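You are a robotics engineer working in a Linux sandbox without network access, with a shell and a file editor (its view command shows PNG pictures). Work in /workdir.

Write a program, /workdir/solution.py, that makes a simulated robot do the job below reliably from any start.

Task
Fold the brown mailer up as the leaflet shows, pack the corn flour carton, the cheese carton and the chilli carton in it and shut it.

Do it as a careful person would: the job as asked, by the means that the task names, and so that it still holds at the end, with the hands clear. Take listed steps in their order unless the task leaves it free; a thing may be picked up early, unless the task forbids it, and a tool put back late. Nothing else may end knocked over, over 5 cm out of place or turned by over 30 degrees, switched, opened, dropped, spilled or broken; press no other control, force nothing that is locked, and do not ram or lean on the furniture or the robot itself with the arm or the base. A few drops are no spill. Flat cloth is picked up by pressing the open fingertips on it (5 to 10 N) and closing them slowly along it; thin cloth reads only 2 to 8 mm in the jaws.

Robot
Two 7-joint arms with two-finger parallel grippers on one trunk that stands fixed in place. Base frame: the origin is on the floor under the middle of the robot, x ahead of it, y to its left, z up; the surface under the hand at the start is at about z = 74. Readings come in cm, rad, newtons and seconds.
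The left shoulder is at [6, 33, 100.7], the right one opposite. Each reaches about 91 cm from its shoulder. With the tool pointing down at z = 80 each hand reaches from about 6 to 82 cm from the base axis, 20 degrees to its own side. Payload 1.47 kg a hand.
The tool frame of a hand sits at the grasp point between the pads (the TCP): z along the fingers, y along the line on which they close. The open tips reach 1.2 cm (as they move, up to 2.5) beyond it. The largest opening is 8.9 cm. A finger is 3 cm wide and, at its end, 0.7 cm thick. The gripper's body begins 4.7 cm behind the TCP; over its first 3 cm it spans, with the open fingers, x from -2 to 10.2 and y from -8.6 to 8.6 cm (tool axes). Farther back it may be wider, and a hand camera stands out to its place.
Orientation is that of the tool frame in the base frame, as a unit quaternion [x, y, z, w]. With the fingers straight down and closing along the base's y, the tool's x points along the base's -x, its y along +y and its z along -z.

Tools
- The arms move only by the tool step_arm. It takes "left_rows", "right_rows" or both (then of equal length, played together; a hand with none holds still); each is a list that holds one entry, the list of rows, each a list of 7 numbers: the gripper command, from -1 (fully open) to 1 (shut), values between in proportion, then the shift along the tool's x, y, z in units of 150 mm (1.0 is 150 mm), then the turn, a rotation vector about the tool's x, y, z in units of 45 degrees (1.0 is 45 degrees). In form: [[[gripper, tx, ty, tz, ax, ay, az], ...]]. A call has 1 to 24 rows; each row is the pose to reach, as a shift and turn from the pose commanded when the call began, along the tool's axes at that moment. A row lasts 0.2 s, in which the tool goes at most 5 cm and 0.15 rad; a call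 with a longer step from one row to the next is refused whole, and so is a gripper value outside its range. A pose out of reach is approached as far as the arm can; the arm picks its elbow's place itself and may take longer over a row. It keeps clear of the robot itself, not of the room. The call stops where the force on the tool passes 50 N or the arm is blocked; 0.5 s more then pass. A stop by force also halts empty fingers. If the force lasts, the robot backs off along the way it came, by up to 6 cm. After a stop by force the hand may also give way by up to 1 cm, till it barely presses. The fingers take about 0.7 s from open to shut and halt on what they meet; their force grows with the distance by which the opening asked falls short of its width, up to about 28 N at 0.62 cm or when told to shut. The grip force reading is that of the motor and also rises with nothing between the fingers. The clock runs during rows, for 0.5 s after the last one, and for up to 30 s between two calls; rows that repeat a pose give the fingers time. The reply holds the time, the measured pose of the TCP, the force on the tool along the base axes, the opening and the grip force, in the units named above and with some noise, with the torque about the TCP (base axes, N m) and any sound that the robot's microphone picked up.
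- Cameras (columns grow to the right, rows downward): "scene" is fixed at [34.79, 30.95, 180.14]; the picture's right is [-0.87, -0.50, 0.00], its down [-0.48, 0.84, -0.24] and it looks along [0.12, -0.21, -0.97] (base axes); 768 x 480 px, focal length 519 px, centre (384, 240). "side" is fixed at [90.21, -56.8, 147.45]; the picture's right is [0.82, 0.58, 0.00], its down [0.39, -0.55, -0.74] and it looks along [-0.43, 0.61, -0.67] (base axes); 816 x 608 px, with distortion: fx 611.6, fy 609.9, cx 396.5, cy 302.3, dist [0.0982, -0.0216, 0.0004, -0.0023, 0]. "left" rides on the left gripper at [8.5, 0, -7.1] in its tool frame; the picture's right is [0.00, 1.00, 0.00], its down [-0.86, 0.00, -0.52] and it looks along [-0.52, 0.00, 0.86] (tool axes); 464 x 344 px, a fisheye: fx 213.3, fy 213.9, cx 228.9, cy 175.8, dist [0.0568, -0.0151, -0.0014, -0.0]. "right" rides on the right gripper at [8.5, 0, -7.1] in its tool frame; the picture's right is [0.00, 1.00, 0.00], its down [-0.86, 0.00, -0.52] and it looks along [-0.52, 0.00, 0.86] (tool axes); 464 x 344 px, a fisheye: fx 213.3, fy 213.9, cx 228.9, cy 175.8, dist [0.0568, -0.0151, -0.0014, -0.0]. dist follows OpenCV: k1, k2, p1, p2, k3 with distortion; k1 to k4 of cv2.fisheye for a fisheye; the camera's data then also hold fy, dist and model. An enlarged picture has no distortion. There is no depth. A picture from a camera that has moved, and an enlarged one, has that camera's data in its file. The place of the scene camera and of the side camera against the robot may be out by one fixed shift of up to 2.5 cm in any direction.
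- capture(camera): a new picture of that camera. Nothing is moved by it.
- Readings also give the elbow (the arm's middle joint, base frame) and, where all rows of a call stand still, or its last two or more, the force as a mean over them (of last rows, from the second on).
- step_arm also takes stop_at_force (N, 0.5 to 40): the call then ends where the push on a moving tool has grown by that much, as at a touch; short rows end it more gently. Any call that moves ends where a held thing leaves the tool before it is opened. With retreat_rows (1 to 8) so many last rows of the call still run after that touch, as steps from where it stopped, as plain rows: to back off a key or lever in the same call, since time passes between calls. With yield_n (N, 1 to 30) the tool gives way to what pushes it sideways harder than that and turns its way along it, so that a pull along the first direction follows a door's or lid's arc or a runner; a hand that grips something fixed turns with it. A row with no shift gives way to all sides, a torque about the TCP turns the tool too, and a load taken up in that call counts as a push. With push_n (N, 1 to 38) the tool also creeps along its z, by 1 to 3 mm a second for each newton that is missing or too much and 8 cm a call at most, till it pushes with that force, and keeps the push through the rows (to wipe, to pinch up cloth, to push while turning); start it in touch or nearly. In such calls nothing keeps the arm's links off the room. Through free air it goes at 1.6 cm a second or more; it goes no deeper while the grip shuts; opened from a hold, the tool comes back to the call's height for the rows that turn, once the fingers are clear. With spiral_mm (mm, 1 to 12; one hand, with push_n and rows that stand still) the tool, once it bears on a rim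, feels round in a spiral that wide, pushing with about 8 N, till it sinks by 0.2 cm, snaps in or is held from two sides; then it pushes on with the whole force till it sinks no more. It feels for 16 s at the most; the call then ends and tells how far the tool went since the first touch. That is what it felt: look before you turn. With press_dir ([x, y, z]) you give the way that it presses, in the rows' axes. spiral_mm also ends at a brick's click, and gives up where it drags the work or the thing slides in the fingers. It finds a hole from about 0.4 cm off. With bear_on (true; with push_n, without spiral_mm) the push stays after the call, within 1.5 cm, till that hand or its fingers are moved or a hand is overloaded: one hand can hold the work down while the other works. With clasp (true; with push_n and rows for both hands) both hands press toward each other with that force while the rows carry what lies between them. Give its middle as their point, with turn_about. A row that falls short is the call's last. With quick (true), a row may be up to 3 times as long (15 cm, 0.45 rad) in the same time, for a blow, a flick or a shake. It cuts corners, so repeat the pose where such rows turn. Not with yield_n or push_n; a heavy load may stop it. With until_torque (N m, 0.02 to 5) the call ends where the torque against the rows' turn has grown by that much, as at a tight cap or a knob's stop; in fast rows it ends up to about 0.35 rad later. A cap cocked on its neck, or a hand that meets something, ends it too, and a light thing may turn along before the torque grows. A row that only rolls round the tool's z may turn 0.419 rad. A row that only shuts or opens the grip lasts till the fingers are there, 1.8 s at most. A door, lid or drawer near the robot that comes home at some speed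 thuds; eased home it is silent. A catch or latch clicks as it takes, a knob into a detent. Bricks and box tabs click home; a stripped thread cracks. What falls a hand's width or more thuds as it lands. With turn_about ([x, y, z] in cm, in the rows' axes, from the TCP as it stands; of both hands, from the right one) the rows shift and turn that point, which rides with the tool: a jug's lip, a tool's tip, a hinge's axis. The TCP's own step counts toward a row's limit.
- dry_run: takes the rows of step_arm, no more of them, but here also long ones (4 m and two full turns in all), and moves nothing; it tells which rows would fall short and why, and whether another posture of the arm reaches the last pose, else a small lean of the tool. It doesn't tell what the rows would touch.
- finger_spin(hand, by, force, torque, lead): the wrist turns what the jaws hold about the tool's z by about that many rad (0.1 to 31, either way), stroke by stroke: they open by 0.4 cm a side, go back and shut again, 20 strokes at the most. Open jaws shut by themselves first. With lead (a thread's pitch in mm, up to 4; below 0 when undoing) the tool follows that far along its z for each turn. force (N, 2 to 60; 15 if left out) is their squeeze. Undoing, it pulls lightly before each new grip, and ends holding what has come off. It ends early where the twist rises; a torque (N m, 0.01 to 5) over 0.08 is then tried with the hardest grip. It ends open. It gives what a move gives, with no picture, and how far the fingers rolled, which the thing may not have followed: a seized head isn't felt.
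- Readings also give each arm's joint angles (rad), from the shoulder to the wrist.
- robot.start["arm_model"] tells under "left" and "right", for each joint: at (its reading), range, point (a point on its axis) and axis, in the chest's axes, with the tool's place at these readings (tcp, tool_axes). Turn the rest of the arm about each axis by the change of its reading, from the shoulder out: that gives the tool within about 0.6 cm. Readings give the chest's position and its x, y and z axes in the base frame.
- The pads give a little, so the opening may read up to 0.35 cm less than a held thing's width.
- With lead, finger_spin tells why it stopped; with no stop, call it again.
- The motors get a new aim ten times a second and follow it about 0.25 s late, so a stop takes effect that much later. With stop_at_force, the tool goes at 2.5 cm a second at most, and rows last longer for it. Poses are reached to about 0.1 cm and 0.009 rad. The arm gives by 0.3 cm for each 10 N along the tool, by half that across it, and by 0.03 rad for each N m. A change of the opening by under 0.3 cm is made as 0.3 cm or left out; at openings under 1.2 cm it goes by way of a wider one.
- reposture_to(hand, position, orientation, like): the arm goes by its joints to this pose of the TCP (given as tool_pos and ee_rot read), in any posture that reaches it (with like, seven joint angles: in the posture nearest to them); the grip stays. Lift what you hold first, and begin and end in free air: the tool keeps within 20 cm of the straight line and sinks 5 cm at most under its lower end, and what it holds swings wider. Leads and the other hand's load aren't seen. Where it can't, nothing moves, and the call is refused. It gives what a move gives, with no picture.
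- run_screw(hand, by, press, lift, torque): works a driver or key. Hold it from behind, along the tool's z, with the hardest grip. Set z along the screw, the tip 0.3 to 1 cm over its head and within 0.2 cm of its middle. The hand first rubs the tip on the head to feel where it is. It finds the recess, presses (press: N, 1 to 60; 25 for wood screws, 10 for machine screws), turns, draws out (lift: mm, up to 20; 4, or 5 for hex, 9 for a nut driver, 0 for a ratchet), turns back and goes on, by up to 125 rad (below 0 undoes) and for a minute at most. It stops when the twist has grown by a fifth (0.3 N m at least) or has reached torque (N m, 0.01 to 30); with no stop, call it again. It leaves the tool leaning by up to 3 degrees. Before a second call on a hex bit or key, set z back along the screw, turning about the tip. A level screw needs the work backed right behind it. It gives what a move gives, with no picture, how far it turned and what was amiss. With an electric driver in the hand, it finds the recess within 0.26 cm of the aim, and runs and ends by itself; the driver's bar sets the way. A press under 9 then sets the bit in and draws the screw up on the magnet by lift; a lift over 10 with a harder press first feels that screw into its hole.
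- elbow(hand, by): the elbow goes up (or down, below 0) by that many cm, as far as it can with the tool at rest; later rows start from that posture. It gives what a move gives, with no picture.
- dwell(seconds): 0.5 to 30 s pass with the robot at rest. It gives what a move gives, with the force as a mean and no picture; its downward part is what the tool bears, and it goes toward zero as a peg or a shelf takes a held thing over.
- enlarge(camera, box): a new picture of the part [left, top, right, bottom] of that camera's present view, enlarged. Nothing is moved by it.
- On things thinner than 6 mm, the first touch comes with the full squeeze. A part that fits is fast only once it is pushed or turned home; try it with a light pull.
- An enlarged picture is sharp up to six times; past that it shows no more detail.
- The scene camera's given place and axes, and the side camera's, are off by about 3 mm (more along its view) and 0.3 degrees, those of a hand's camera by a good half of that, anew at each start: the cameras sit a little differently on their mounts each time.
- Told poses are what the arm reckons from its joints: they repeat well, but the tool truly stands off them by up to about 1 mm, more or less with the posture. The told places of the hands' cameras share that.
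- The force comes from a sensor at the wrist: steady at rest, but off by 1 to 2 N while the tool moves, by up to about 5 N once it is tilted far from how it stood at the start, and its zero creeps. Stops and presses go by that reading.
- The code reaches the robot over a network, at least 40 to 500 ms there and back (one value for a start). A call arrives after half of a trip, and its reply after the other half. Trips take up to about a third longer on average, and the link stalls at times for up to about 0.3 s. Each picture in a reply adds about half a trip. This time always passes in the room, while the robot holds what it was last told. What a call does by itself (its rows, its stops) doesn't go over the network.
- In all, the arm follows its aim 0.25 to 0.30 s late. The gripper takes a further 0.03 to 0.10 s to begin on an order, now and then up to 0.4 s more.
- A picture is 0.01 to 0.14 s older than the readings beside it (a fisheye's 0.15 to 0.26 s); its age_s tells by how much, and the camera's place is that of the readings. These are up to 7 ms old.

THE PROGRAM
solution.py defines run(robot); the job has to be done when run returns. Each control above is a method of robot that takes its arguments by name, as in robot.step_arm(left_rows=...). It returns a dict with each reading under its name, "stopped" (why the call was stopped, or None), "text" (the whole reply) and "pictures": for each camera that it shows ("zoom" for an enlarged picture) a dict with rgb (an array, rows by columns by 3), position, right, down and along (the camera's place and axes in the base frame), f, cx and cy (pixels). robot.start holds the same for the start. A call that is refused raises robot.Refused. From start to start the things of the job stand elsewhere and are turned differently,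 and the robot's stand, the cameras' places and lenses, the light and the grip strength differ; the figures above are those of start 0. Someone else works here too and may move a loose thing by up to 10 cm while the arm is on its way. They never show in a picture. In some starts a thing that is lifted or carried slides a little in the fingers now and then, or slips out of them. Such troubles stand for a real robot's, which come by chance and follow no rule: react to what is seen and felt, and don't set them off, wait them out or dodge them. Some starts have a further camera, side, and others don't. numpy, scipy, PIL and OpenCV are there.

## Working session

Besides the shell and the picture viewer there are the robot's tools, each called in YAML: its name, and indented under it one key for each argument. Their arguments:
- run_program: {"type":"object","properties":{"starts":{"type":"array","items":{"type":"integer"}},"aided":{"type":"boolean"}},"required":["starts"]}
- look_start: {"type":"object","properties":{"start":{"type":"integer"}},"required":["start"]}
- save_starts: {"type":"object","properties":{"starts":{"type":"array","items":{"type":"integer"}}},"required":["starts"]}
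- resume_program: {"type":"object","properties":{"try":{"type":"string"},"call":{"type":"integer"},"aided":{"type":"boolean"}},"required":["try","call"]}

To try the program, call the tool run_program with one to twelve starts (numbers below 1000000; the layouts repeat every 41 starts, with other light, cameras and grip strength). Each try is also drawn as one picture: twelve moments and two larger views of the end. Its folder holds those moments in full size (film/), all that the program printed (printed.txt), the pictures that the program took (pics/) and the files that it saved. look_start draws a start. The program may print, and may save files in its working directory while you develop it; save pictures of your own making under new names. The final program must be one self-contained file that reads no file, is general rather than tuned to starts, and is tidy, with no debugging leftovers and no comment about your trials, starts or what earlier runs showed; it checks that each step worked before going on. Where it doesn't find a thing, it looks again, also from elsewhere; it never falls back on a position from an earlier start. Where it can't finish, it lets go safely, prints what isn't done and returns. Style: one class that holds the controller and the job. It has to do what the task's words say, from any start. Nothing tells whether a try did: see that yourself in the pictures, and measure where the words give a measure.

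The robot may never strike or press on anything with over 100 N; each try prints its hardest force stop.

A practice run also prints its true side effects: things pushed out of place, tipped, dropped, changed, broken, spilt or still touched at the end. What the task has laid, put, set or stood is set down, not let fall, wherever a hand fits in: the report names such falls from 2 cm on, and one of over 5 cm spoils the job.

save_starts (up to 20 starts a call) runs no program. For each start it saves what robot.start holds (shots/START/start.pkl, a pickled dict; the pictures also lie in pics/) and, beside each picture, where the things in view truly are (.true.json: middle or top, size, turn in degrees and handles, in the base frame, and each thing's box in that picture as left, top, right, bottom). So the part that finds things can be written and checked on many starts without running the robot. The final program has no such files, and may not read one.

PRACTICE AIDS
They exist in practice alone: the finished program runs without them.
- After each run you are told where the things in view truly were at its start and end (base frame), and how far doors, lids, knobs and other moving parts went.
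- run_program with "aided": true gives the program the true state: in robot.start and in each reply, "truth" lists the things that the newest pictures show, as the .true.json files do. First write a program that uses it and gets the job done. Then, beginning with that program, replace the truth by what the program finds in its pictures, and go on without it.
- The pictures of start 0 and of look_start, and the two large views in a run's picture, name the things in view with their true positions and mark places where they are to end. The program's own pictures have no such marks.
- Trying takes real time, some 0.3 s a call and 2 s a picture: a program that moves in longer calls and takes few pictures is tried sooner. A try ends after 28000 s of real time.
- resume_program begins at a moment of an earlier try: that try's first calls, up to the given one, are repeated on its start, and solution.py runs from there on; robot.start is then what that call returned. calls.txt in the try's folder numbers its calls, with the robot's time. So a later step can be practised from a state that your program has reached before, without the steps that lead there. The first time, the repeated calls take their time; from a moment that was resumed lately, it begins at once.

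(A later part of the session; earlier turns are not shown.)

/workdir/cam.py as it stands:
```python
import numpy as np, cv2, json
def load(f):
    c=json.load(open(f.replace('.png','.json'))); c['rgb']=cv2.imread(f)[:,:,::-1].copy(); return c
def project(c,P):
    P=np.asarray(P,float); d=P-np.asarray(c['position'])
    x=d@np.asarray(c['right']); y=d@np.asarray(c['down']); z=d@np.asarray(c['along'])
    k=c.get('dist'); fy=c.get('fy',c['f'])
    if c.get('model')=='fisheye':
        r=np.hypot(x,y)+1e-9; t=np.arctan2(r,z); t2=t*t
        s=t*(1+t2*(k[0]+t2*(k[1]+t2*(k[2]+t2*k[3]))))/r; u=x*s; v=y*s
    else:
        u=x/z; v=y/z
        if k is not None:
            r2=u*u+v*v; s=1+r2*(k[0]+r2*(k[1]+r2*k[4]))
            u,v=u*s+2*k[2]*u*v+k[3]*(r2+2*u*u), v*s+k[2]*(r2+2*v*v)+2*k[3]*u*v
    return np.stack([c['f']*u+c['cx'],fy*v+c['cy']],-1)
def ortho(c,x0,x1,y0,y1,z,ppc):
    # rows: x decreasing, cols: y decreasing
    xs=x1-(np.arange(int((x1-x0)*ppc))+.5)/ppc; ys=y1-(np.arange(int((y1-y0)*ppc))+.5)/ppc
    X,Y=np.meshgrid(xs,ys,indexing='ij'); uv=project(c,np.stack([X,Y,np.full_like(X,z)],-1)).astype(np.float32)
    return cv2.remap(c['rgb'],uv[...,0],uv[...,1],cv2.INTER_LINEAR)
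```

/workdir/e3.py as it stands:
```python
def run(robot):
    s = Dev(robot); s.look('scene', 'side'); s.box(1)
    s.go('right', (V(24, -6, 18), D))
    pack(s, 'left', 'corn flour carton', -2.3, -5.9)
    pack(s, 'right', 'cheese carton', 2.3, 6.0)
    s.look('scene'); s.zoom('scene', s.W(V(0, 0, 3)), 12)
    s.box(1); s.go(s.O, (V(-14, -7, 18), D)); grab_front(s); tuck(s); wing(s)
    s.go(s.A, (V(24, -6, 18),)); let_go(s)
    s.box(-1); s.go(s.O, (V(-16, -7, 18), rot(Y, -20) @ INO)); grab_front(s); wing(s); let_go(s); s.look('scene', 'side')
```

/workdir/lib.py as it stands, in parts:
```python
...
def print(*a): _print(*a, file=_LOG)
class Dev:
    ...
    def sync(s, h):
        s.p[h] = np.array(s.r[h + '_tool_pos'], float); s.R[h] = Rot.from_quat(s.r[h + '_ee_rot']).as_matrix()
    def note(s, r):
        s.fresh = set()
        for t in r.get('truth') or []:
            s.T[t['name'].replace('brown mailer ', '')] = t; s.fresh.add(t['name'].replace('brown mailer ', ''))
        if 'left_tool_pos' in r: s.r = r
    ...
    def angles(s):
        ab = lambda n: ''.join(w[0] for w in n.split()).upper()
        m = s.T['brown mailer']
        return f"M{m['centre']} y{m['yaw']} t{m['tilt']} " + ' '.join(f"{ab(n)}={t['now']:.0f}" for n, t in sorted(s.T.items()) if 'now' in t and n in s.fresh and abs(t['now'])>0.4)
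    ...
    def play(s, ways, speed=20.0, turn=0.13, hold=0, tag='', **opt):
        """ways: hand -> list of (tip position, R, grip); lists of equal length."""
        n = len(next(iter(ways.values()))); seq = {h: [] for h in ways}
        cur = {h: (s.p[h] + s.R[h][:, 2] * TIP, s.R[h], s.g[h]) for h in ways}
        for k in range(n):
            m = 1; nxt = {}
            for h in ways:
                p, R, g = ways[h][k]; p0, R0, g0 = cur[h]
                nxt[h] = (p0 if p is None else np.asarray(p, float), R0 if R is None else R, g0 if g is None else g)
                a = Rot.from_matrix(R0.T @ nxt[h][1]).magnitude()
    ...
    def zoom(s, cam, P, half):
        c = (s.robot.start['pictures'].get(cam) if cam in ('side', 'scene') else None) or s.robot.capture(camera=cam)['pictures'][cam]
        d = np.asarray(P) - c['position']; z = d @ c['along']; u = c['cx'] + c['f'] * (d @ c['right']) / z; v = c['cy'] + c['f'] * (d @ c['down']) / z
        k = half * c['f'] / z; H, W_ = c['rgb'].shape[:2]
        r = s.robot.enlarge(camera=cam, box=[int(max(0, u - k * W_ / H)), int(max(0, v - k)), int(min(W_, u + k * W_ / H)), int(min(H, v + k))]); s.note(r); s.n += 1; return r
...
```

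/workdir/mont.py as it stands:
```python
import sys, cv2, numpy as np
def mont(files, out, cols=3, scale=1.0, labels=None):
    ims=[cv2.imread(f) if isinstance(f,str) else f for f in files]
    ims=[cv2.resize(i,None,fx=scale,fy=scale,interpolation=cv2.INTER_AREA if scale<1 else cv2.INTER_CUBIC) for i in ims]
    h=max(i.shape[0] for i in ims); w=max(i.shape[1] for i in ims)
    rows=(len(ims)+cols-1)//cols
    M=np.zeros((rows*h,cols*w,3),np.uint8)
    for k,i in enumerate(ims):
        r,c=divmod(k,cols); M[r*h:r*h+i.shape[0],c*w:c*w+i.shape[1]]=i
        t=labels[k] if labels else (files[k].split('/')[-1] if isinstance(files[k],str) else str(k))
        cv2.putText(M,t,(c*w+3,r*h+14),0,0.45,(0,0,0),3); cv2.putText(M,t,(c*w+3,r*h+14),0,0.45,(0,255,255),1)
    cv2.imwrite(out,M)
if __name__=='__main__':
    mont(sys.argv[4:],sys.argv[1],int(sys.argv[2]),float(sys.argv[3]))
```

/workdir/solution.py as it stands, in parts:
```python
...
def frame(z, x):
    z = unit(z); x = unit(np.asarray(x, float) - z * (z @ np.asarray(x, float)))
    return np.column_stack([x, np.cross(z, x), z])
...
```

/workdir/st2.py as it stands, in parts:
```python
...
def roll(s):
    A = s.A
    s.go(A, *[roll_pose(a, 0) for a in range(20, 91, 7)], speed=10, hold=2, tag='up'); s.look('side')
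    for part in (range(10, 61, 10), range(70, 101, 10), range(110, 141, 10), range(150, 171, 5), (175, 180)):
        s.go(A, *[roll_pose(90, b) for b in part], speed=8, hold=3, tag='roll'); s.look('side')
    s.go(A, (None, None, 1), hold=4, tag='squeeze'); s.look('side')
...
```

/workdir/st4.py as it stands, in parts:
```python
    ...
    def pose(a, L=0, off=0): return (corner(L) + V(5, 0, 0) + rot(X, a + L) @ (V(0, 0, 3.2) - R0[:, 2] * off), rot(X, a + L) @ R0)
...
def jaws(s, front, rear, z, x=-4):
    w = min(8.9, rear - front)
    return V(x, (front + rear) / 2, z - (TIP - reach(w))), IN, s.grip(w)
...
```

View /workdir/v/a.png

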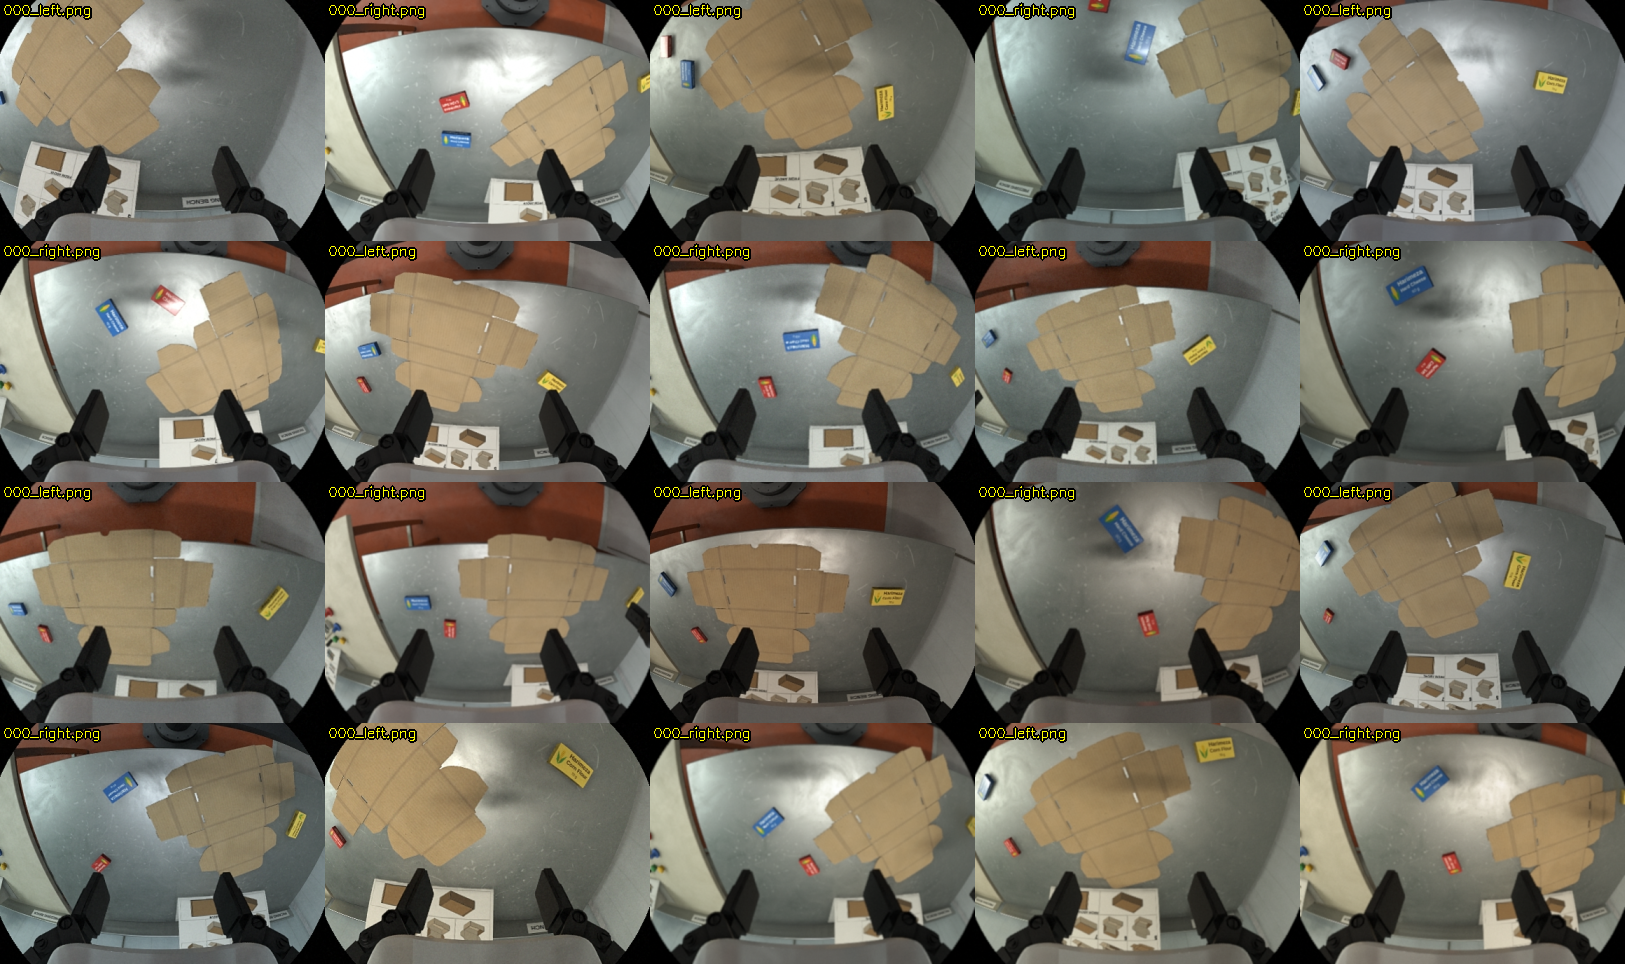

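```bash
cd /workdir && cat > cstat.py <<'EOF'
import json,glob,numpy as np,cv2
from cam import *
import math
def feats(rgb):
    L=np.log(cv2.GaussianBlur(rgb.astype(np.float32),(0,0),.7)+6)
    a,b=L[...,0]-L[...,1],L[...,1]-L[...,2]; v=rgb.max(2)
    ok=(v>60)&(v<240); m=np.zeros(2)
    for rad in (.25,.15,.1,.08):
        k=ok&(np.hypot(a-m[0],b-m[1])<rad); m=np.array([np.median(a[k]),np.median(b[k])])
    return a-m[0],b-m[1],m
img=np.full((900,900,3),255,np.uint8)
col={'brown mailer':(0,90,160),'corn flour carton':(0,200,200),'cheese carton':(255,0,0),'chilli carton':(0,0,255),'floor':(0,0,0),'table':(0,180,0)}
rng=np.random.default_rng(0)
for n in range(20):
    T={}
    for f in glob.glob(f'shots/{n}/pics/*.true.json'):
        for t in json.load(open(f))['things']: T[t['name']]=t
    for cam in ('left','right'):
        c=load(f'shots/{n}/pics/000_{cam}.png'); a,b,m=feats(c['rgb']); out=[]
        for k in col:
            if k in T:
                t=T[k]; y=math.radians(t['yaw']); q=(rng.random((120,2))-.5)*np.array(t['size'][:2])*.9
                P=np.c_[t['centre'][0]+q[:,0]*math.cos(y)-q[:,1]*math.sin(y),t['centre'][1]+q[:,0]*math.sin(y)+q[:,1]*math.cos(y),np.full(120,74+t['size'][2])]
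                uv=project(c,P); ok=(uv[:,0]>5)&(uv[:,0]<459)&(uv[:,1]>3)&(uv[:,1]<200)
                if ok.sum()<60: continue
                u,v=uv[ok].astype(int).T
                for p,q in zip(a[v,u],b[v,u]): cv2.circle(img,(int(400+p*250),int(550-q*250)),1,col[k],-1)
                out.append(f"{k[:5]} {np.median(a[v,u]):.2f} {np.median(b[v,u]):.2f}")
        if n<10: print(n,cam,m.round(2),out)
        if n in (2,3,4,5,6):
            P=np.c_[rng.uniform(19,24,100),rng.uniform(-40,40,100),np.full(100,74)]; uv=project(c,P); ok=(uv[:,0]>5)&(uv[:,0]<459)&(uv[:,1]>3)&(uv[:,1]<200); u,v=uv[ok].astype(int).T
            for p,q in zip(a[v,u],b[v,u]): cv2.circle(img,(int(400+p*250),int(550-q*250)),1,col['floor'],-1)
for t in np.arange(-1.5,2.1,.5):
    cv2.line(img,(int(400+t*250),0),(int(400+t*250),900),(200,200,200)); cv2.line(img,(0,int(550-t*250)),(900,int(550-t*250)),(200,200,200))
    cv2.putText(img,str(t),(int(400+t*250),890),0,.4,(0,0,0)); cv2.putText(img,str(t),(0,int(550-t*250)),0,.4,(0,0,0))
cv2.imwrite('v/a.png',img)
EOF
python3 cstat.py
```

```text
0 left [-0.03  0.03] ['brown 0.17 0.23']
0 right [-0.04  0.03] ['brown 0.16 0.23', 'chill 0.72 0.05']
1 left [-0.02  0.08] ['brown 0.19 0.23', 'corn  0.17 0.78', 'chees -0.14 -0.20', 'chill 0.04 -0.04']
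1 right [-0.1   0.03] ['brown 0.19 0.24', 'chees -0.10 -0.20']
2 left [-0.05 -0.  ] ['brown 0.17 0.23', 'corn  0.15 0.72', 'chees -0.04 -0.05', 'chill 0.40 0.01']
2 right [-0.04  0.03] ['brown 0.17 0.22', 'chees -0.37 -0.36', 'chill 0.26 0.01']
3 left [-0.02  0.04] ['brown 0.17 0.23', 'chees -0.29 -0.30']
3 right [-0.05  0.03] ['brown 0.17 0.24', 'corn  0.15 0.67', 'chees -0.28 -0.32']
4 left [-0.06  0.03] ['brown 0.17 0.24', 'corn  0.17 0.77', 'chees -0.15 -0.19', 'chill 0.57 0.06']
4 right [-0.04  0.05] ['brown 0.17 0.24', 'chees -0.38 -0.37', 'chill 0.69 0.07']
5 left [-0.05  0.03] ['brown 0.16 0.24', 'corn  0.15 0.70', 'chees -0.19 -0.22']
5 right [-0.02  0.04] ['brown 0.17 0.24', 'corn  0.16 0.64', 'chees -0.33 -0.34']
6 left [0.03 0.08] ['brown 0.17 0.25', 'corn  0.16 0.76', 'chees -0.17 -0.23']
6 right [0.02 0.09] ['brown 0.18 0.25', 'chees -0.35 -0.36']
7 left [-0.04  0.04] ['brown 0.18 0.23', 'corn  0.17 0.75', 'chees -0.07 -0.10', 'chill 0.55 0.06']
7 right [-0.09  0.  ] ['brown 0.18 0.23', 'corn  0.17 0.69', 'chees -0.25 -0.30']
8 left [-0.01  0.09] ['brown 0.17 0.24', 'corn  0.15 0.72', 'chill 0.49 0.02']
8 right [-0.02  0.07] ['brown 0.16 0.24', 'chees -0.31 -0.33']
9 left [-0.01  0.11] ['brown 0.17 0.24', 'corn  0.17 0.77', 'chees -0.05 -0.11', 'chill 0.57 0.04']
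9 right [0.02 0.1 ] ['brown 0.16 0.24', 'chees -0.31 -0.35']
```

View /workdir/v/a.png

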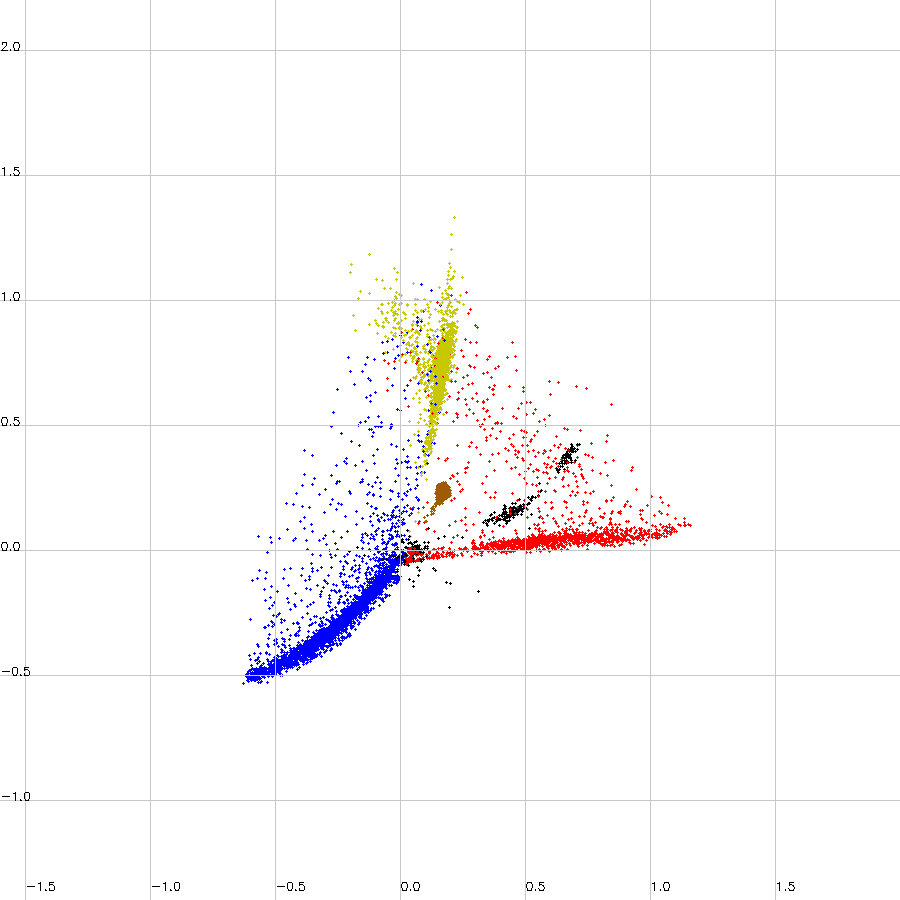

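```bash
cd /workdir
cat runs/*/log.txt | grep -o "stopped in row.*" | sed 's/[0-9]\+/N/g' | cut -c1-330 | sort | uniq -c | sort -rn | head -20; grep -h "heard" runs/*/log.txt | cut -c150-300 | head -5; cat e2.py | head -30
```

```text
     26 stopped in row N (right hand): the force on the tool changed by as much as   
      4 stopped in row N (left hand): the force on the tool changed by as much as w  
      3 stopped in row N (left hand): the held thing left the tool; the commanded p  
      2 stopped in row N (right hand): the held thing left the tool; the commanded   
      2 stopped in row N (left hand): the force on the tool passed its limit at N  ['stops so far: N, the hardest at N N'] 
      1 stopped in row N (right hand): the held thing left the tool; the commanded  
      1 stopped in row N (right hand): the force on the tool passed its limit at N ['stops so far: N, the hardest at N N'] 
      1 stopped in row N (right hand): the force on the tool passed its limit at N  
      1 stopped in row N (right hand): the force on the tool changed by as much as   M[N.N, N.N, N.N] y-N.N tN 
      1 stopped in row N (right hand): the arm was blocked (forearm on something ou ['the right forearm leant on something, up to N N'] 
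      1 stopped in row N (right hand): the arm was blocked (forearm on something o ['the right forearm leant on something, up to N N'] 
      1 stopped in row N (left hand): the force on the tool changed by as much as w  M[N.N, N.N, N.N] y-N.N tN 


def run(robot):
    s = Dev(robot); s.box()
    D = frame(-Z, -Y)
    F = frame(-Z, X)
    s.go('left', ((-5.5, 0, 8), rot(Y, 0) @ D, -1))
    s.repose('right', (14, -9, 15), F)
    s.go('left', ((-5.5, 0, -.3),))
    s.go('left', (None,), hold=10, push_n=25, bear_on=True, tag='bear')
    R = rot(X, 3.5) @ F
    lead = rot(X, 3.5) @ V(0, -4.45, 1.25)
    x = 8.5
    s.go('right', (V(x, -13.5, 2) - lead, R), (V(x, -13.5, .5) - lead,), hold=1)
    s.go('right', (V(x, -13.5, -.5) - lead,), speed=1, stop_at_force=2, tag='table')
    z0 = s.at('right')[2] - .03
    y = -13.0
    f0 = s.F('right')
    while y < -12.2:
        s.go('right', (V(x, y - lead[1], z0),), hold=3, tag='in %.2f' % y); y += .15
        if (s.F('right') - f0)[1] < -3.5: break
    p = s.at('right'); Lr = 6.45
    def arc(a):
        e = min(a, 10) * .03; a = math.radians(a)
        return p + V(0, Lr - (Lr - e) * math.cos(a), (Lr - e) * math.sin(a))
    for a in (3, 6, 10, 15, 20, 25, 30, 35, 40, 45, 50):
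        s.go('right', (arc(a),), hold=3, speed=5, tag=str(a))
    s.look('side')
    s.go('right', (arc(50) + V(0, -4, 3),), hold=1)
    s.look('side')
```

```bash
cd /workdir && mkdir -p src && cat > src/a_head.py <<'EOF'
"""Folds a roll-end mailer from its flat blank, packs three cartons in it and shuts it.

Lengths are in cm and angles in degrees. The mailer's frame has its origin under the middle of the
base panel, X to the right and Y toward the lid. Each hand works in that frame as seen from its own
side (mirrored for the left hand), so one routine serves both sides. A hand's place is that of its
shut fingertips.
"""
import math
import re

import cv2
import numpy as np
from scipy.spatial.transform import Rotation

X, Y, Z = np.eye(3)


def vec(*parts):
    return np.array(parts, float)


def rot(axis, degrees):
    return Rotation.from_rotvec(np.asarray(axis, float) * math.radians(degrees)).as_matrix()


def ramp(at, places, values):
    return float(np.interp(at, places, values))


def wrap(degrees, period=360):
    return (degrees + period / 2) % period - period / 2


class MailerPacker:
    HANDS = ('left', 'right')
    SIDE = {'left': -1, 'right': 1}
    OTHER = {'left': 'right', 'right': 'left'}

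    # The gripper, and its two upright attitudes in the mailer's frame.
    TIP = 2.5
    OPEN = 8.9
    ACROSS = np.column_stack([-Y, -X, -Z])  # camera toward the robot, jaws close along X
    ALONG = np.column_stack([-X, Y, -Z])  # camera inward, jaws close along Y
    ELBOW_UP = [1.4, -0.54, -0.85, 2.19, -0.41, 1.35, -2.42]

    # The blank: each panel's parent, a point and the axis of its crease, and its outline.
    # Outlines of the middle panels are right halves; the side panels come once for each side.
    HALF_CARD = 0.15
    MIDDLE_PANELS = {
        'base': (None, (0, 0), X, [(10.82, -6.4), (10.82, 6.4)]),
        'front': ('base', (0, -6.4), -X, [(10.55, -12.85), (10.55, -6.4)]),
        'back': ('base', (0, 6.4), X, [(10.55, 6.4), (10.55, 12.92)]),
        'lid': ('back', (0, 12.92), X, [(9.68, 12.92), (9.68, 25.35)]),
        'tuck': ('lid', (0, 25.35), X, [(9.1, 25.35), (9.1, 28.85), (8.8, 30), (8, 30.85), (6.8, 31.15)]),
    }
    SIDE_PANELS = {
        'front ear': ('front', 10.5, [(10.5, -6.65), (16.45, -6.65), (16.45, -11), (14.1, -12.4), (10.5, -12.65)]),
        'back ear': ('back', 10.5, [(10.5, 6.65), (16.45, 6.65), (16.45, 11), (14.1, 12.4), (10.5, 12.65)]),
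        'outer': ('base', 10.82, [(10.82, -6.52), (17.33, -6.52), (17.33, 6.52), (10.82, 6.52)]),
        'top': ('outer', 17.33, [(17.33, -6.1), (18.01, -6.1), (18.01, 6.1), (17.33, 6.1)]),
        'inner': ('top', 18.01, [(18.01, -6.1), (24.35, -5.8), (24.35, 5.8), (18.01, 6.1)]),
        'wing': ('lid', 9.68, [(9.68, 13.15), (11.5, 13.7), (13.35, 15.5), (15.15, 18.3), (15.15, 22.7), (9.68, 24.65)]),
    }

    CARTONS = {'corn flour': (10, 5, 2), 'cheese': (8.5, 4.5, 1.8), 'chilli': (7, 4, 1.8)}
    # Hue and its tolerance in the log-chroma plane, and the strength that counts as none and as full.
    COLOURS = {'card': (54, 15, 0.03, 0.26), 'corn flour': (82, 16, 0.2, 0.5),
               'cheese': (226, 28, 0.05, 0.25), 'chilli': (0, 15, 0.08, 0.35)}

    def __init__(self, robot):
        self.robot = robot
        self.reading = robot.start
        self.tcp, self.axes, self.jaws, self.grey = {}, {}, {}, {}
        for hand in self.HANDS:
            self.sync(hand)
            self.jaws[hand] = self.reading[hand + '_width']
        self.panels = self.cut_blank()
        self.angles = dict.fromkeys(self.panels, 0.0)
        self.table = 74.0
        self.edge = None
        self.pose = None
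        self.cartons = {}

EOF
cat > src/c_vision.py <<'EOF'
    # ---------------------------------------------------------------- shapes

    @staticmethod
    def dense(corners):
        """An outline with a point about every centimetre."""
        corners = np.asarray(corners, float)
        return np.concatenate([np.linspace(a, b, max(1, round(np.linalg.norm(b - a))), endpoint=False)
                               for a, b in zip(corners, np.roll(corners, -1, 0))])

    def cut_blank(self):
        panels = {}
        for name, (parent, crease, axis, half) in self.MIDDLE_PANELS.items():
            panels[name] = (parent, crease, axis, half + [(-x, y) for x, y in half[::-1]])
        for hand, side in self.SIDE.items():
            for name, (parent, crease, outline) in self.SIDE_PANELS.items():
                parent = parent if parent in self.MIDDLE_PANELS else f'{hand} {parent}'
                panels[f'{hand} {name}'] = (parent, (side * crease, 0), -side * Y, [(side * x, y) for x, y in outline])
        return {name: (parent, vec(*crease, 0), axis, self.dense([(x, y, 0) for x, y in outline]))
                for name, (parent, crease, axis, outline) in panels.items()}

    def mailer_faces(self, angles):
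        """For each panel, the outlines of its two faces in the mailer's frame."""
        frames, faces = {None: (np.eye(3), self.HALF_CARD * Z)}, {}
        for name, (parent, crease, axis, outline) in self.panels.items():
            turn, shift = frames[parent]
            own = turn @ rot(axis, angles[name])
            frames[name] = own, shift + (turn - own) @ crease
            faces[name] = np.stack([(outline + k * self.HALF_CARD * Z) @ own.T + frames[name][1] for k in (-1, 1)])
        return faces

    def carton_faces(self, name):
        length, width, height = self.CARTONS[name]
        foot = vec((1, 1, 0), (-1, 1, 0), (-1, -1, 0), (1, -1, 0)) * (length / 2, width / 2, 0)
        sides = [[a, b, b + height * Z, a + height * Z] for a, b in zip(foot, np.roll(foot, 1, 0))]
        return {k: np.stack([self.dense(corners)] * 2) for k, corners in enumerate([foot + height * Z] + sides)}

    def placed(self, points, pose):
        return points @ rot(Z, pose[2]).T + (pose[0], pose[1], self.table)

    # ---------------------------------------------------------------- seeing

    def view(self, hand):
        """A new picture from the hand's camera, with each pixel's hue and colour strength."""
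        view = dict(self.robot.capture(camera=hand)['pictures'][hand])
        rgb = cv2.GaussianBlur(view['rgb'].astype(np.float32), (0, 0), 0.7)
        log = np.log(rgb + 6)
        chroma = log[..., :2] - log[..., 1:]
        view['lit'] = rgb.max(2) > 42
        view['lit'][int(0.88 * len(rgb)):] = False
        if hand not in self.grey:
            grey = vec(-0.03, 0.04)
            for radius in (0.18, 0.12, 0.08, 0.06):
                grey = np.median(chroma[view['lit'] & (np.linalg.norm(chroma - grey, axis=2) < radius)], 0)
            self.grey[hand] = grey
        a, b = np.moveaxis(chroma - self.grey[hand], 2, 0)
        view['hue'], view['strength'] = np.degrees(np.arctan2(b, a)), np.hypot(a, b)
        return view

    def tint(self, view, colour):
        """How much of the colour each pixel has, from 0 to 1."""
        hue, spread, low, high = self.COLOURS[colour]
        near = np.clip((spread + 3 - abs(wrap(view['hue'] - hue))) / 6, 0, 1)
        return np.float32(near * np.clip((view['strength'] - low) / (high - low), 0, 1) * view['lit'])

    @staticmethod
    def project(view, points):
        rays = (points - view['position']) @ np.column_stack([view['right'], view['down'], view['along']])
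        radius = np.hypot(rays[..., 0], rays[..., 1]) + 1e-9
        angle = np.minimum(np.arctan2(radius, rays[..., 2]), 1.6)
        scale = angle * np.polyval([*view['dist'][::-1], 1], angle * angle) / radius
        return rays[..., :2] * scale[..., None] * (view['f'], view['fy']) + (view['cx'], view['cy'])

    @staticmethod
    def sample(image, pixels):
        flat = np.float32(pixels).reshape(-1, pixels.shape[-2], 2)
        return cv2.remap(np.float32(image), flat, None, cv2.INTER_LINEAR).reshape(pixels.shape[:-1])

    def silhouette(self, view, faces, pose):
        mask = np.zeros(view['lit'].shape, np.uint8)
        for face in faces.values():
            for outline in self.project(view, self.placed(face, pose)):
                cv2.fillPoly(mask, [np.int32(outline * 8)], 1, shift=3)
        return mask

    def search(self, faces, colour, views, guess, spans, steps):
        """The pose within spans of the guess at which the shape best covers the colour."""
        rims = [face.mean(0) for face in faces.values()]
        inner = np.concatenate([rim.mean(0) + k * (rim - rim.mean(0)) for rim in rims for k in (0.5, 0.85)])
        plan = np.zeros((160, 160), np.uint8)
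        for rim in rims:
            cv2.fillPoly(plan, [np.int32(rim[:, :2] * 2 + 80.5)], 1)
        ring = np.argwhere(cv2.dilate(plan, np.ones((13, 13))) > cv2.dilate(plan, np.ones((7, 7))))
        outer = np.column_stack([(ring[:, ::-1] - 80) / 2, np.zeros(len(ring))])
        inner, outer = (points[np.linspace(0, len(points) - 1, 70).astype(int)] for points in (inner, outer))
        xs, ys, yaws = (at + np.arange(-span, span + 1e-6, step) for at, span, step in zip(guess, spans, steps))
        shifts = np.stack(np.meshgrid(xs, ys, [0], indexing='ij'), -1).reshape(-1, 1, 3)
        scores = np.zeros((len(yaws), len(shifts)))
        for view in views:
            hidden = self.sample(self.silhouette(view, faces, guess), self.project(view, self.placed(outer, guess)))
            weights = np.concatenate([np.ones(len(inner)), hidden - 1]) / len(inner)
            tint = self.tint(view, colour)
            for k, yaw in enumerate(yaws):
                points = self.placed(np.concatenate([inner, outer]), (0, 0, yaw)) + shifts
                scores[k] += self.sample(tint, self.project(view, points)) @ weights
        k, at = np.unravel_index(scores.argmax(), scores.shape)
        return vec(*shifts[at, 0, :2], yaws[k]), scores.max()

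    def match_rim(self, view, tint, faces, pose, reach):
        """Points of the shape's silhouette: their indices, normals, offsets to the seen rim and its clarity."""
        mask = self.silhouette(view, faces, pose)
        outlines = [self.project(view, self.placed(face, pose)) for face in faces.values()]
        pixels = np.concatenate(outlines, 1)
        along = np.concatenate([np.roll(o[0], -1, 0) - np.roll(o[0], 1, 0) for o in outlines])
        normals = along[:, ::-1] * (1, -1) / (np.linalg.norm(along, axis=1, keepdims=True) + 1e-9)
        normals = np.concatenate([normals, -normals])
        index = np.tile(np.arange(len(along)), 2)
        layer = (pixels[:, index] * normals).sum(2).argmax(0)
        pixels = pixels[layer, index]
        covered = self.sample(mask, pixels[:, None] + normals[:, None] * vec(-3, 2, 5)[:, None])
        steps = np.arange(-reach - 4, reach + 5)
        lines = pixels[:, None] + normals[:, None] * steps[:, None]
        lit = self.sample(view['lit'], lines)
        keep = (covered[:, 0] > 0.5) & (covered[:, 1:].max(1) < 0.2) & (lit[:, reach + 1:reach + 8].min(1) > 0.9)
        if not keep.any():
            return np.zeros(0, int), np.zeros(0, int), np.zeros((0, 2)), np.zeros(0), np.zeros(0)
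        drop = cv2.filter2D(self.sample(tint, lines[keep]), -1, vec(1, 1, 1, 0, -1, -1, -1)[None] / 3)
        drop *= cv2.erode(lit[keep], np.ones((1, 7)))
        best = 4 + (drop * np.exp(-0.3 * (steps / reach) ** 2))[:, 4:-4].argmax(1)
        before, clarity, after = (drop[np.arange(len(best)), best + k] for k in (-1, 0, 1))
        offset = steps[best] + np.clip((after - before) / (2 * (2 * clarity - before - after) + 1e-6), -1, 1)
        return layer[keep], index[keep], normals[keep], offset, clarity

    def fit(self, build, start, doubt, colour, views, reaches=(14, 9, 6, 4, 3)):
        """Fits a shape's silhouette to the pictures.

        The first three values are its pose and build() makes its faces from the others. Returns the
        values and the share of the silhouette in view that lies on a rim of the colour.
        """
        def points(values):
            return self.placed(np.concatenate(list(build(values[3:]).values()), 1), values)

        values, doubt = np.array(start, float), np.asarray(doubt, float)
        tints = [self.tint(view, colour) for view in views]
        for reach in reaches:
            trials = np.stack([points(values + 0.1 * step) for step in [0 * values, *np.eye(len(values))]])
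            slopes, offsets, clear = [], [], []
            for view, tint in zip(views, tints):
                layer, index, normals, offset, clarity = self.match_rim(view, tint, build(values[3:]), values, reach)
                across = (self.project(view, trials[:, layer, index]) * normals).sum(2)
                slopes.append((across[1:] - across[0]).T / 0.1)
                offsets.append(offset)
                clear.append(clarity > 0.35)
            slopes, offsets, clear = (np.concatenate(part) for part in (slopes, offsets, clear))
            change = np.zeros(len(values))
            for _ in range(6):
                weights = clear / (1 + ((offsets - slopes @ change) / max(1, reach / 3)) ** 2)
                normal = slopes.T @ (slopes * weights[:, None]) / 4 + np.diag(doubt ** -2)
                change = np.linalg.solve(normal, slopes.T @ (offsets * weights) / 4 + (start - values) / doubt ** 2)
            values += change
        on_rim = clear & (abs(offsets - slopes @ change) < 2)
        return values, on_rim.sum() / max(len(on_rim), 20)

    def find_edge(self, views):
        """How far ahead the table begins."""
        xs = np.arange(14, 56, 0.25)
        grid = np.stack(np.meshgrid(xs, np.arange(-44, 45, 2.0), [self.table], indexing='ij'), -1)[:, :, 0]
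        rise = np.zeros(len(xs) - 8)
        for view in views:
            pixels = self.project(view, grid)
            top = self.sample(np.maximum(view['lit'] & (view['strength'] < 0.13), self.tint(view, 'card')), pixels)
            seen = self.sample(view['lit'], pixels) > 0.9
            rise += ((top[8:] - top[:-8]) * seen[8:] * seen[:-8]).sum(1)
        return xs[4 + np.convolve(rise, np.ones(7), 'same').argmax()]

EOF
cat > tv1.py <<'EOF'
import pickle,json,glob,time,sys
exec(open('src/a_head.py').read()+"    def sync(s,h): pass\n"+open('src/c_vision.py').read())
from mont import mont
class Fake:
    def __init__(s,st): s.start=st
    def capture(s,camera): return s.start
def overlay(s,view,faces,pose,img,col):
    for f in faces.values(): cv2.polylines(img,[np.int32(s.project(view,s.placed(f[1],pose))*2*8+4)],True,col,1,cv2.LINE_AA,3)
if __name__=='__main__':
  ims=[]
  for n in range(20):
    st=pickle.load(open(f'shots/{n}/start.pkl','rb')); T={}
    for f in glob.glob(f'shots/{n}/pics/*.true.json'):
        for t in json.load(open(f))['things']: T[t['name']]=t
    s=MailerPacker(Fake(st)); views=[s.view(h) for h in s.HANDS]; t0=time.time()
    F=s.mailer_faces(s.angles)
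    p,sc=s.search(F,'card',views,(48,4,0),(22,26,180),(2,2,6))
    q,sh=s.fit(lambda a:F,p,(3,3,8),'card',views)
    t=T['brown mailer']; err=lambda q,t,per:f"{q[0]-t['centre'][0]:5.2f} {q[1]-t['centre'][1]:5.2f} {wrap(q[2]-t['yaw'],per):5.1f}"
    out=f"{n:2d} edge {s.find_edge(views):.1f} M {err(q,t,360)} {sc:.2f} {sh:.2f}"
    I=[cv2.resize(v['rgb'][:,:,::-1],None,fx=2,fy=2) for v in views]
    for v,i in zip(views,I): overlay(s,v,F,q,i,(0,255,0))
    for name in s.CARTONS:
        F=s.carton_faces(name); p,sc=s.search(F,name,views,(52,0,0),(32,58,80),(2,2,20)); q,sh=s.fit(lambda a:F,p,(3,3,20),name,views,(8,6,4,3))
        out+=f" | {err(q,T[name+' carton'],180)} {sc:.2f} {sh:.2f}"
        for v,i in zip(views,I): overlay(s,v,F,q,i,(255,0,255))
    print(out,f'{time.time()-t0:.1f}s'); ims+=I
  mont(ims[4:8],'v/a.png',2,1)
EOF
python3 tv1.py
```

```text
 0 edge 30.2 M  0.09  0.13   0.4 1.79 0.98 |  0.19  0.39  -2.7 0.62 1.00 |  0.18  0.22   1.8 1.04 0.99 |  0.18  0.11  -0.7 0.72 1.00 1.9s
 1 edge 34.0 M -0.09  0.06   0.6 1.72 0.98 | -0.27 -0.13   1.4 1.24 0.98 |  0.02  0.02   0.2 1.11 0.90 |  0.08 -0.01  -1.3 0.50 0.46 1.6s
 2 edge 25.2 M  0.07 -0.14   0.2 1.94 0.98 | -0.16 -0.07   0.3 1.08 0.98 | -0.05 -0.06  -0.9 1.01 0.82 | -0.14 -0.02   0.2 1.01 0.71 1.6s
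 3 edge 30.0 M -0.08  0.01   0.2 1.89 0.98 |  0.12  0.16   0.0 1.53 1.00 | -0.04 -0.21   0.4 1.41 0.95 |  0.01 -0.47  -0.3 1.24 0.93 1.7s
 4 edge 34.8 M -0.07 -0.10   0.2 1.75 0.95 | -0.10 -0.05  -0.4 0.72 0.99 |  0.10  0.04   0.7 1.16 0.91 |  0.10 -0.07  -0.9 1.35 0.86 1.7s
 5 edge 39.8 M -0.23  0.25   0.4 1.90 0.93 | -0.34  0.09  -1.5 1.26 0.96 |  0.11 -0.05   0.6 1.35 0.91 | -0.07  0.28   1.2 1.48 0.97 1.8s
 6 edge 34.8 M -0.16  0.04  -0.1 1.84 0.95 | -0.13 -0.06  -0.9 0.76 0.98 |  0.00  0.17  -0.9 1.19 0.91 | -1.42  1.11  83.8 1.07 0.44 1.7s
 7 edge 25.0 M  0.11  0.13  -0.4 1.94 0.82 | -0.03  0.07   0.7 1.44 0.95 |  0.06  0.15  -0.6 0.92 0.75 |  0.15 -0.18  -2.4 1.36 0.86 1.7s
 8 edge 30.0 M -0.04  0.00  -0.5 1.73 0.99 |  0.01 -0.24   1.0 1.19 0.89 | -0.03 -0.10  -1.3 0.75 0.95 |  0.11  0.03   1.5 1.23 0.91 1.7s
 9 edge 25.2 M -0.09  0.02   0.7 1.93 0.99 | -0.30  0.17   0.3 0.93 0.93 | -0.06 -0.27   0.7 1.07 0.80 |  0.19 -0.27   1.0 1.23 0.90 1.7s
10 edge 25.5 M  0.07  0.02  -0.0 1.94 0.97 |  0.04 -0.30   0.6 1.28 0.93 |  0.19  0.03   0.1 1.24 0.91 |  0.09  0.04  -1.1 0.67 1.00 1.7s
11 edge 30.0 M -0.13  0.12  -0.1 1.91 0.97 | -0.12  0.16  -0.2 1.40 0.95 | -0.08  0.05   0.7 1.24 0.96 | -0.15 -0.04   0.3 0.79 0.69 1.8s
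12 edge 35.0 M -0.11  0.04  -0.2 1.83 0.96 | -0.23 -0.19  -0.0 0.73 0.97 | -0.06  0.12   0.4 1.52 0.96 |  0.05 -0.01  -2.1 0.93 0.77 1.8s
13 edge 30.0 M -0.17 -0.23  -0.4 1.94 0.98 | -0.04 -0.20  -0.1 1.40 1.00 |  0.07 -0.57   1.4 1.19 0.95 |  0.20 -0.39   0.6 1.26 0.87 1.7s
14 edge 40.0 M  0.17 -0.27   0.4 1.76 0.98 |  0.13 -0.28   0.2 1.51 0.98 |  0.17 -0.27   0.3 1.23 0.95 |  0.10 -0.36  -1.6 1.17 0.93 1.7s
15 edge 30.0 M -0.15 -0.13  -0.2 1.94 0.96 | -0.07 -0.24  -0.1 1.53 0.93 | -0.32 -0.05   0.6 1.45 0.98 |  0.17  1.54  67.6 1.18 0.38 1.7s
16 edge 25.0 M  0.06 -0.07  -0.2 1.88 0.98 |  0.04  0.16  -1.0 1.56 0.95 |  0.15 -0.26  -0.5 1.23 0.91 | -1.11  0.21  56.6 1.23 0.48 1.7s
17 edge 29.8 M -0.38 -0.02   0.3 1.84 0.95 | -0.16  0.10   0.0 1.39 0.96 | -0.45 -0.15  -0.0 1.05 0.74 | -0.38 -0.27   1.0 1.25 0.67 1.7s
18 edge 40.2 M  0.30 -0.24   0.3 1.78 0.98 |  0.39 -0.15  -1.3 1.16 0.98 |  0.12 -0.21  -0.3 1.17 0.88 |  0.26 -0.32  -1.1 1.41 0.99 1.7s
19 edge 25.5 M  0.04  0.05   0.2 1.90 0.95 | -0.21  0.33   0.6 1.52 0.98 |  0.08 -0.13  -0.2 1.29 0.87 |  0.28 -0.17  -1.0 1.52 0.90 1.7s
```

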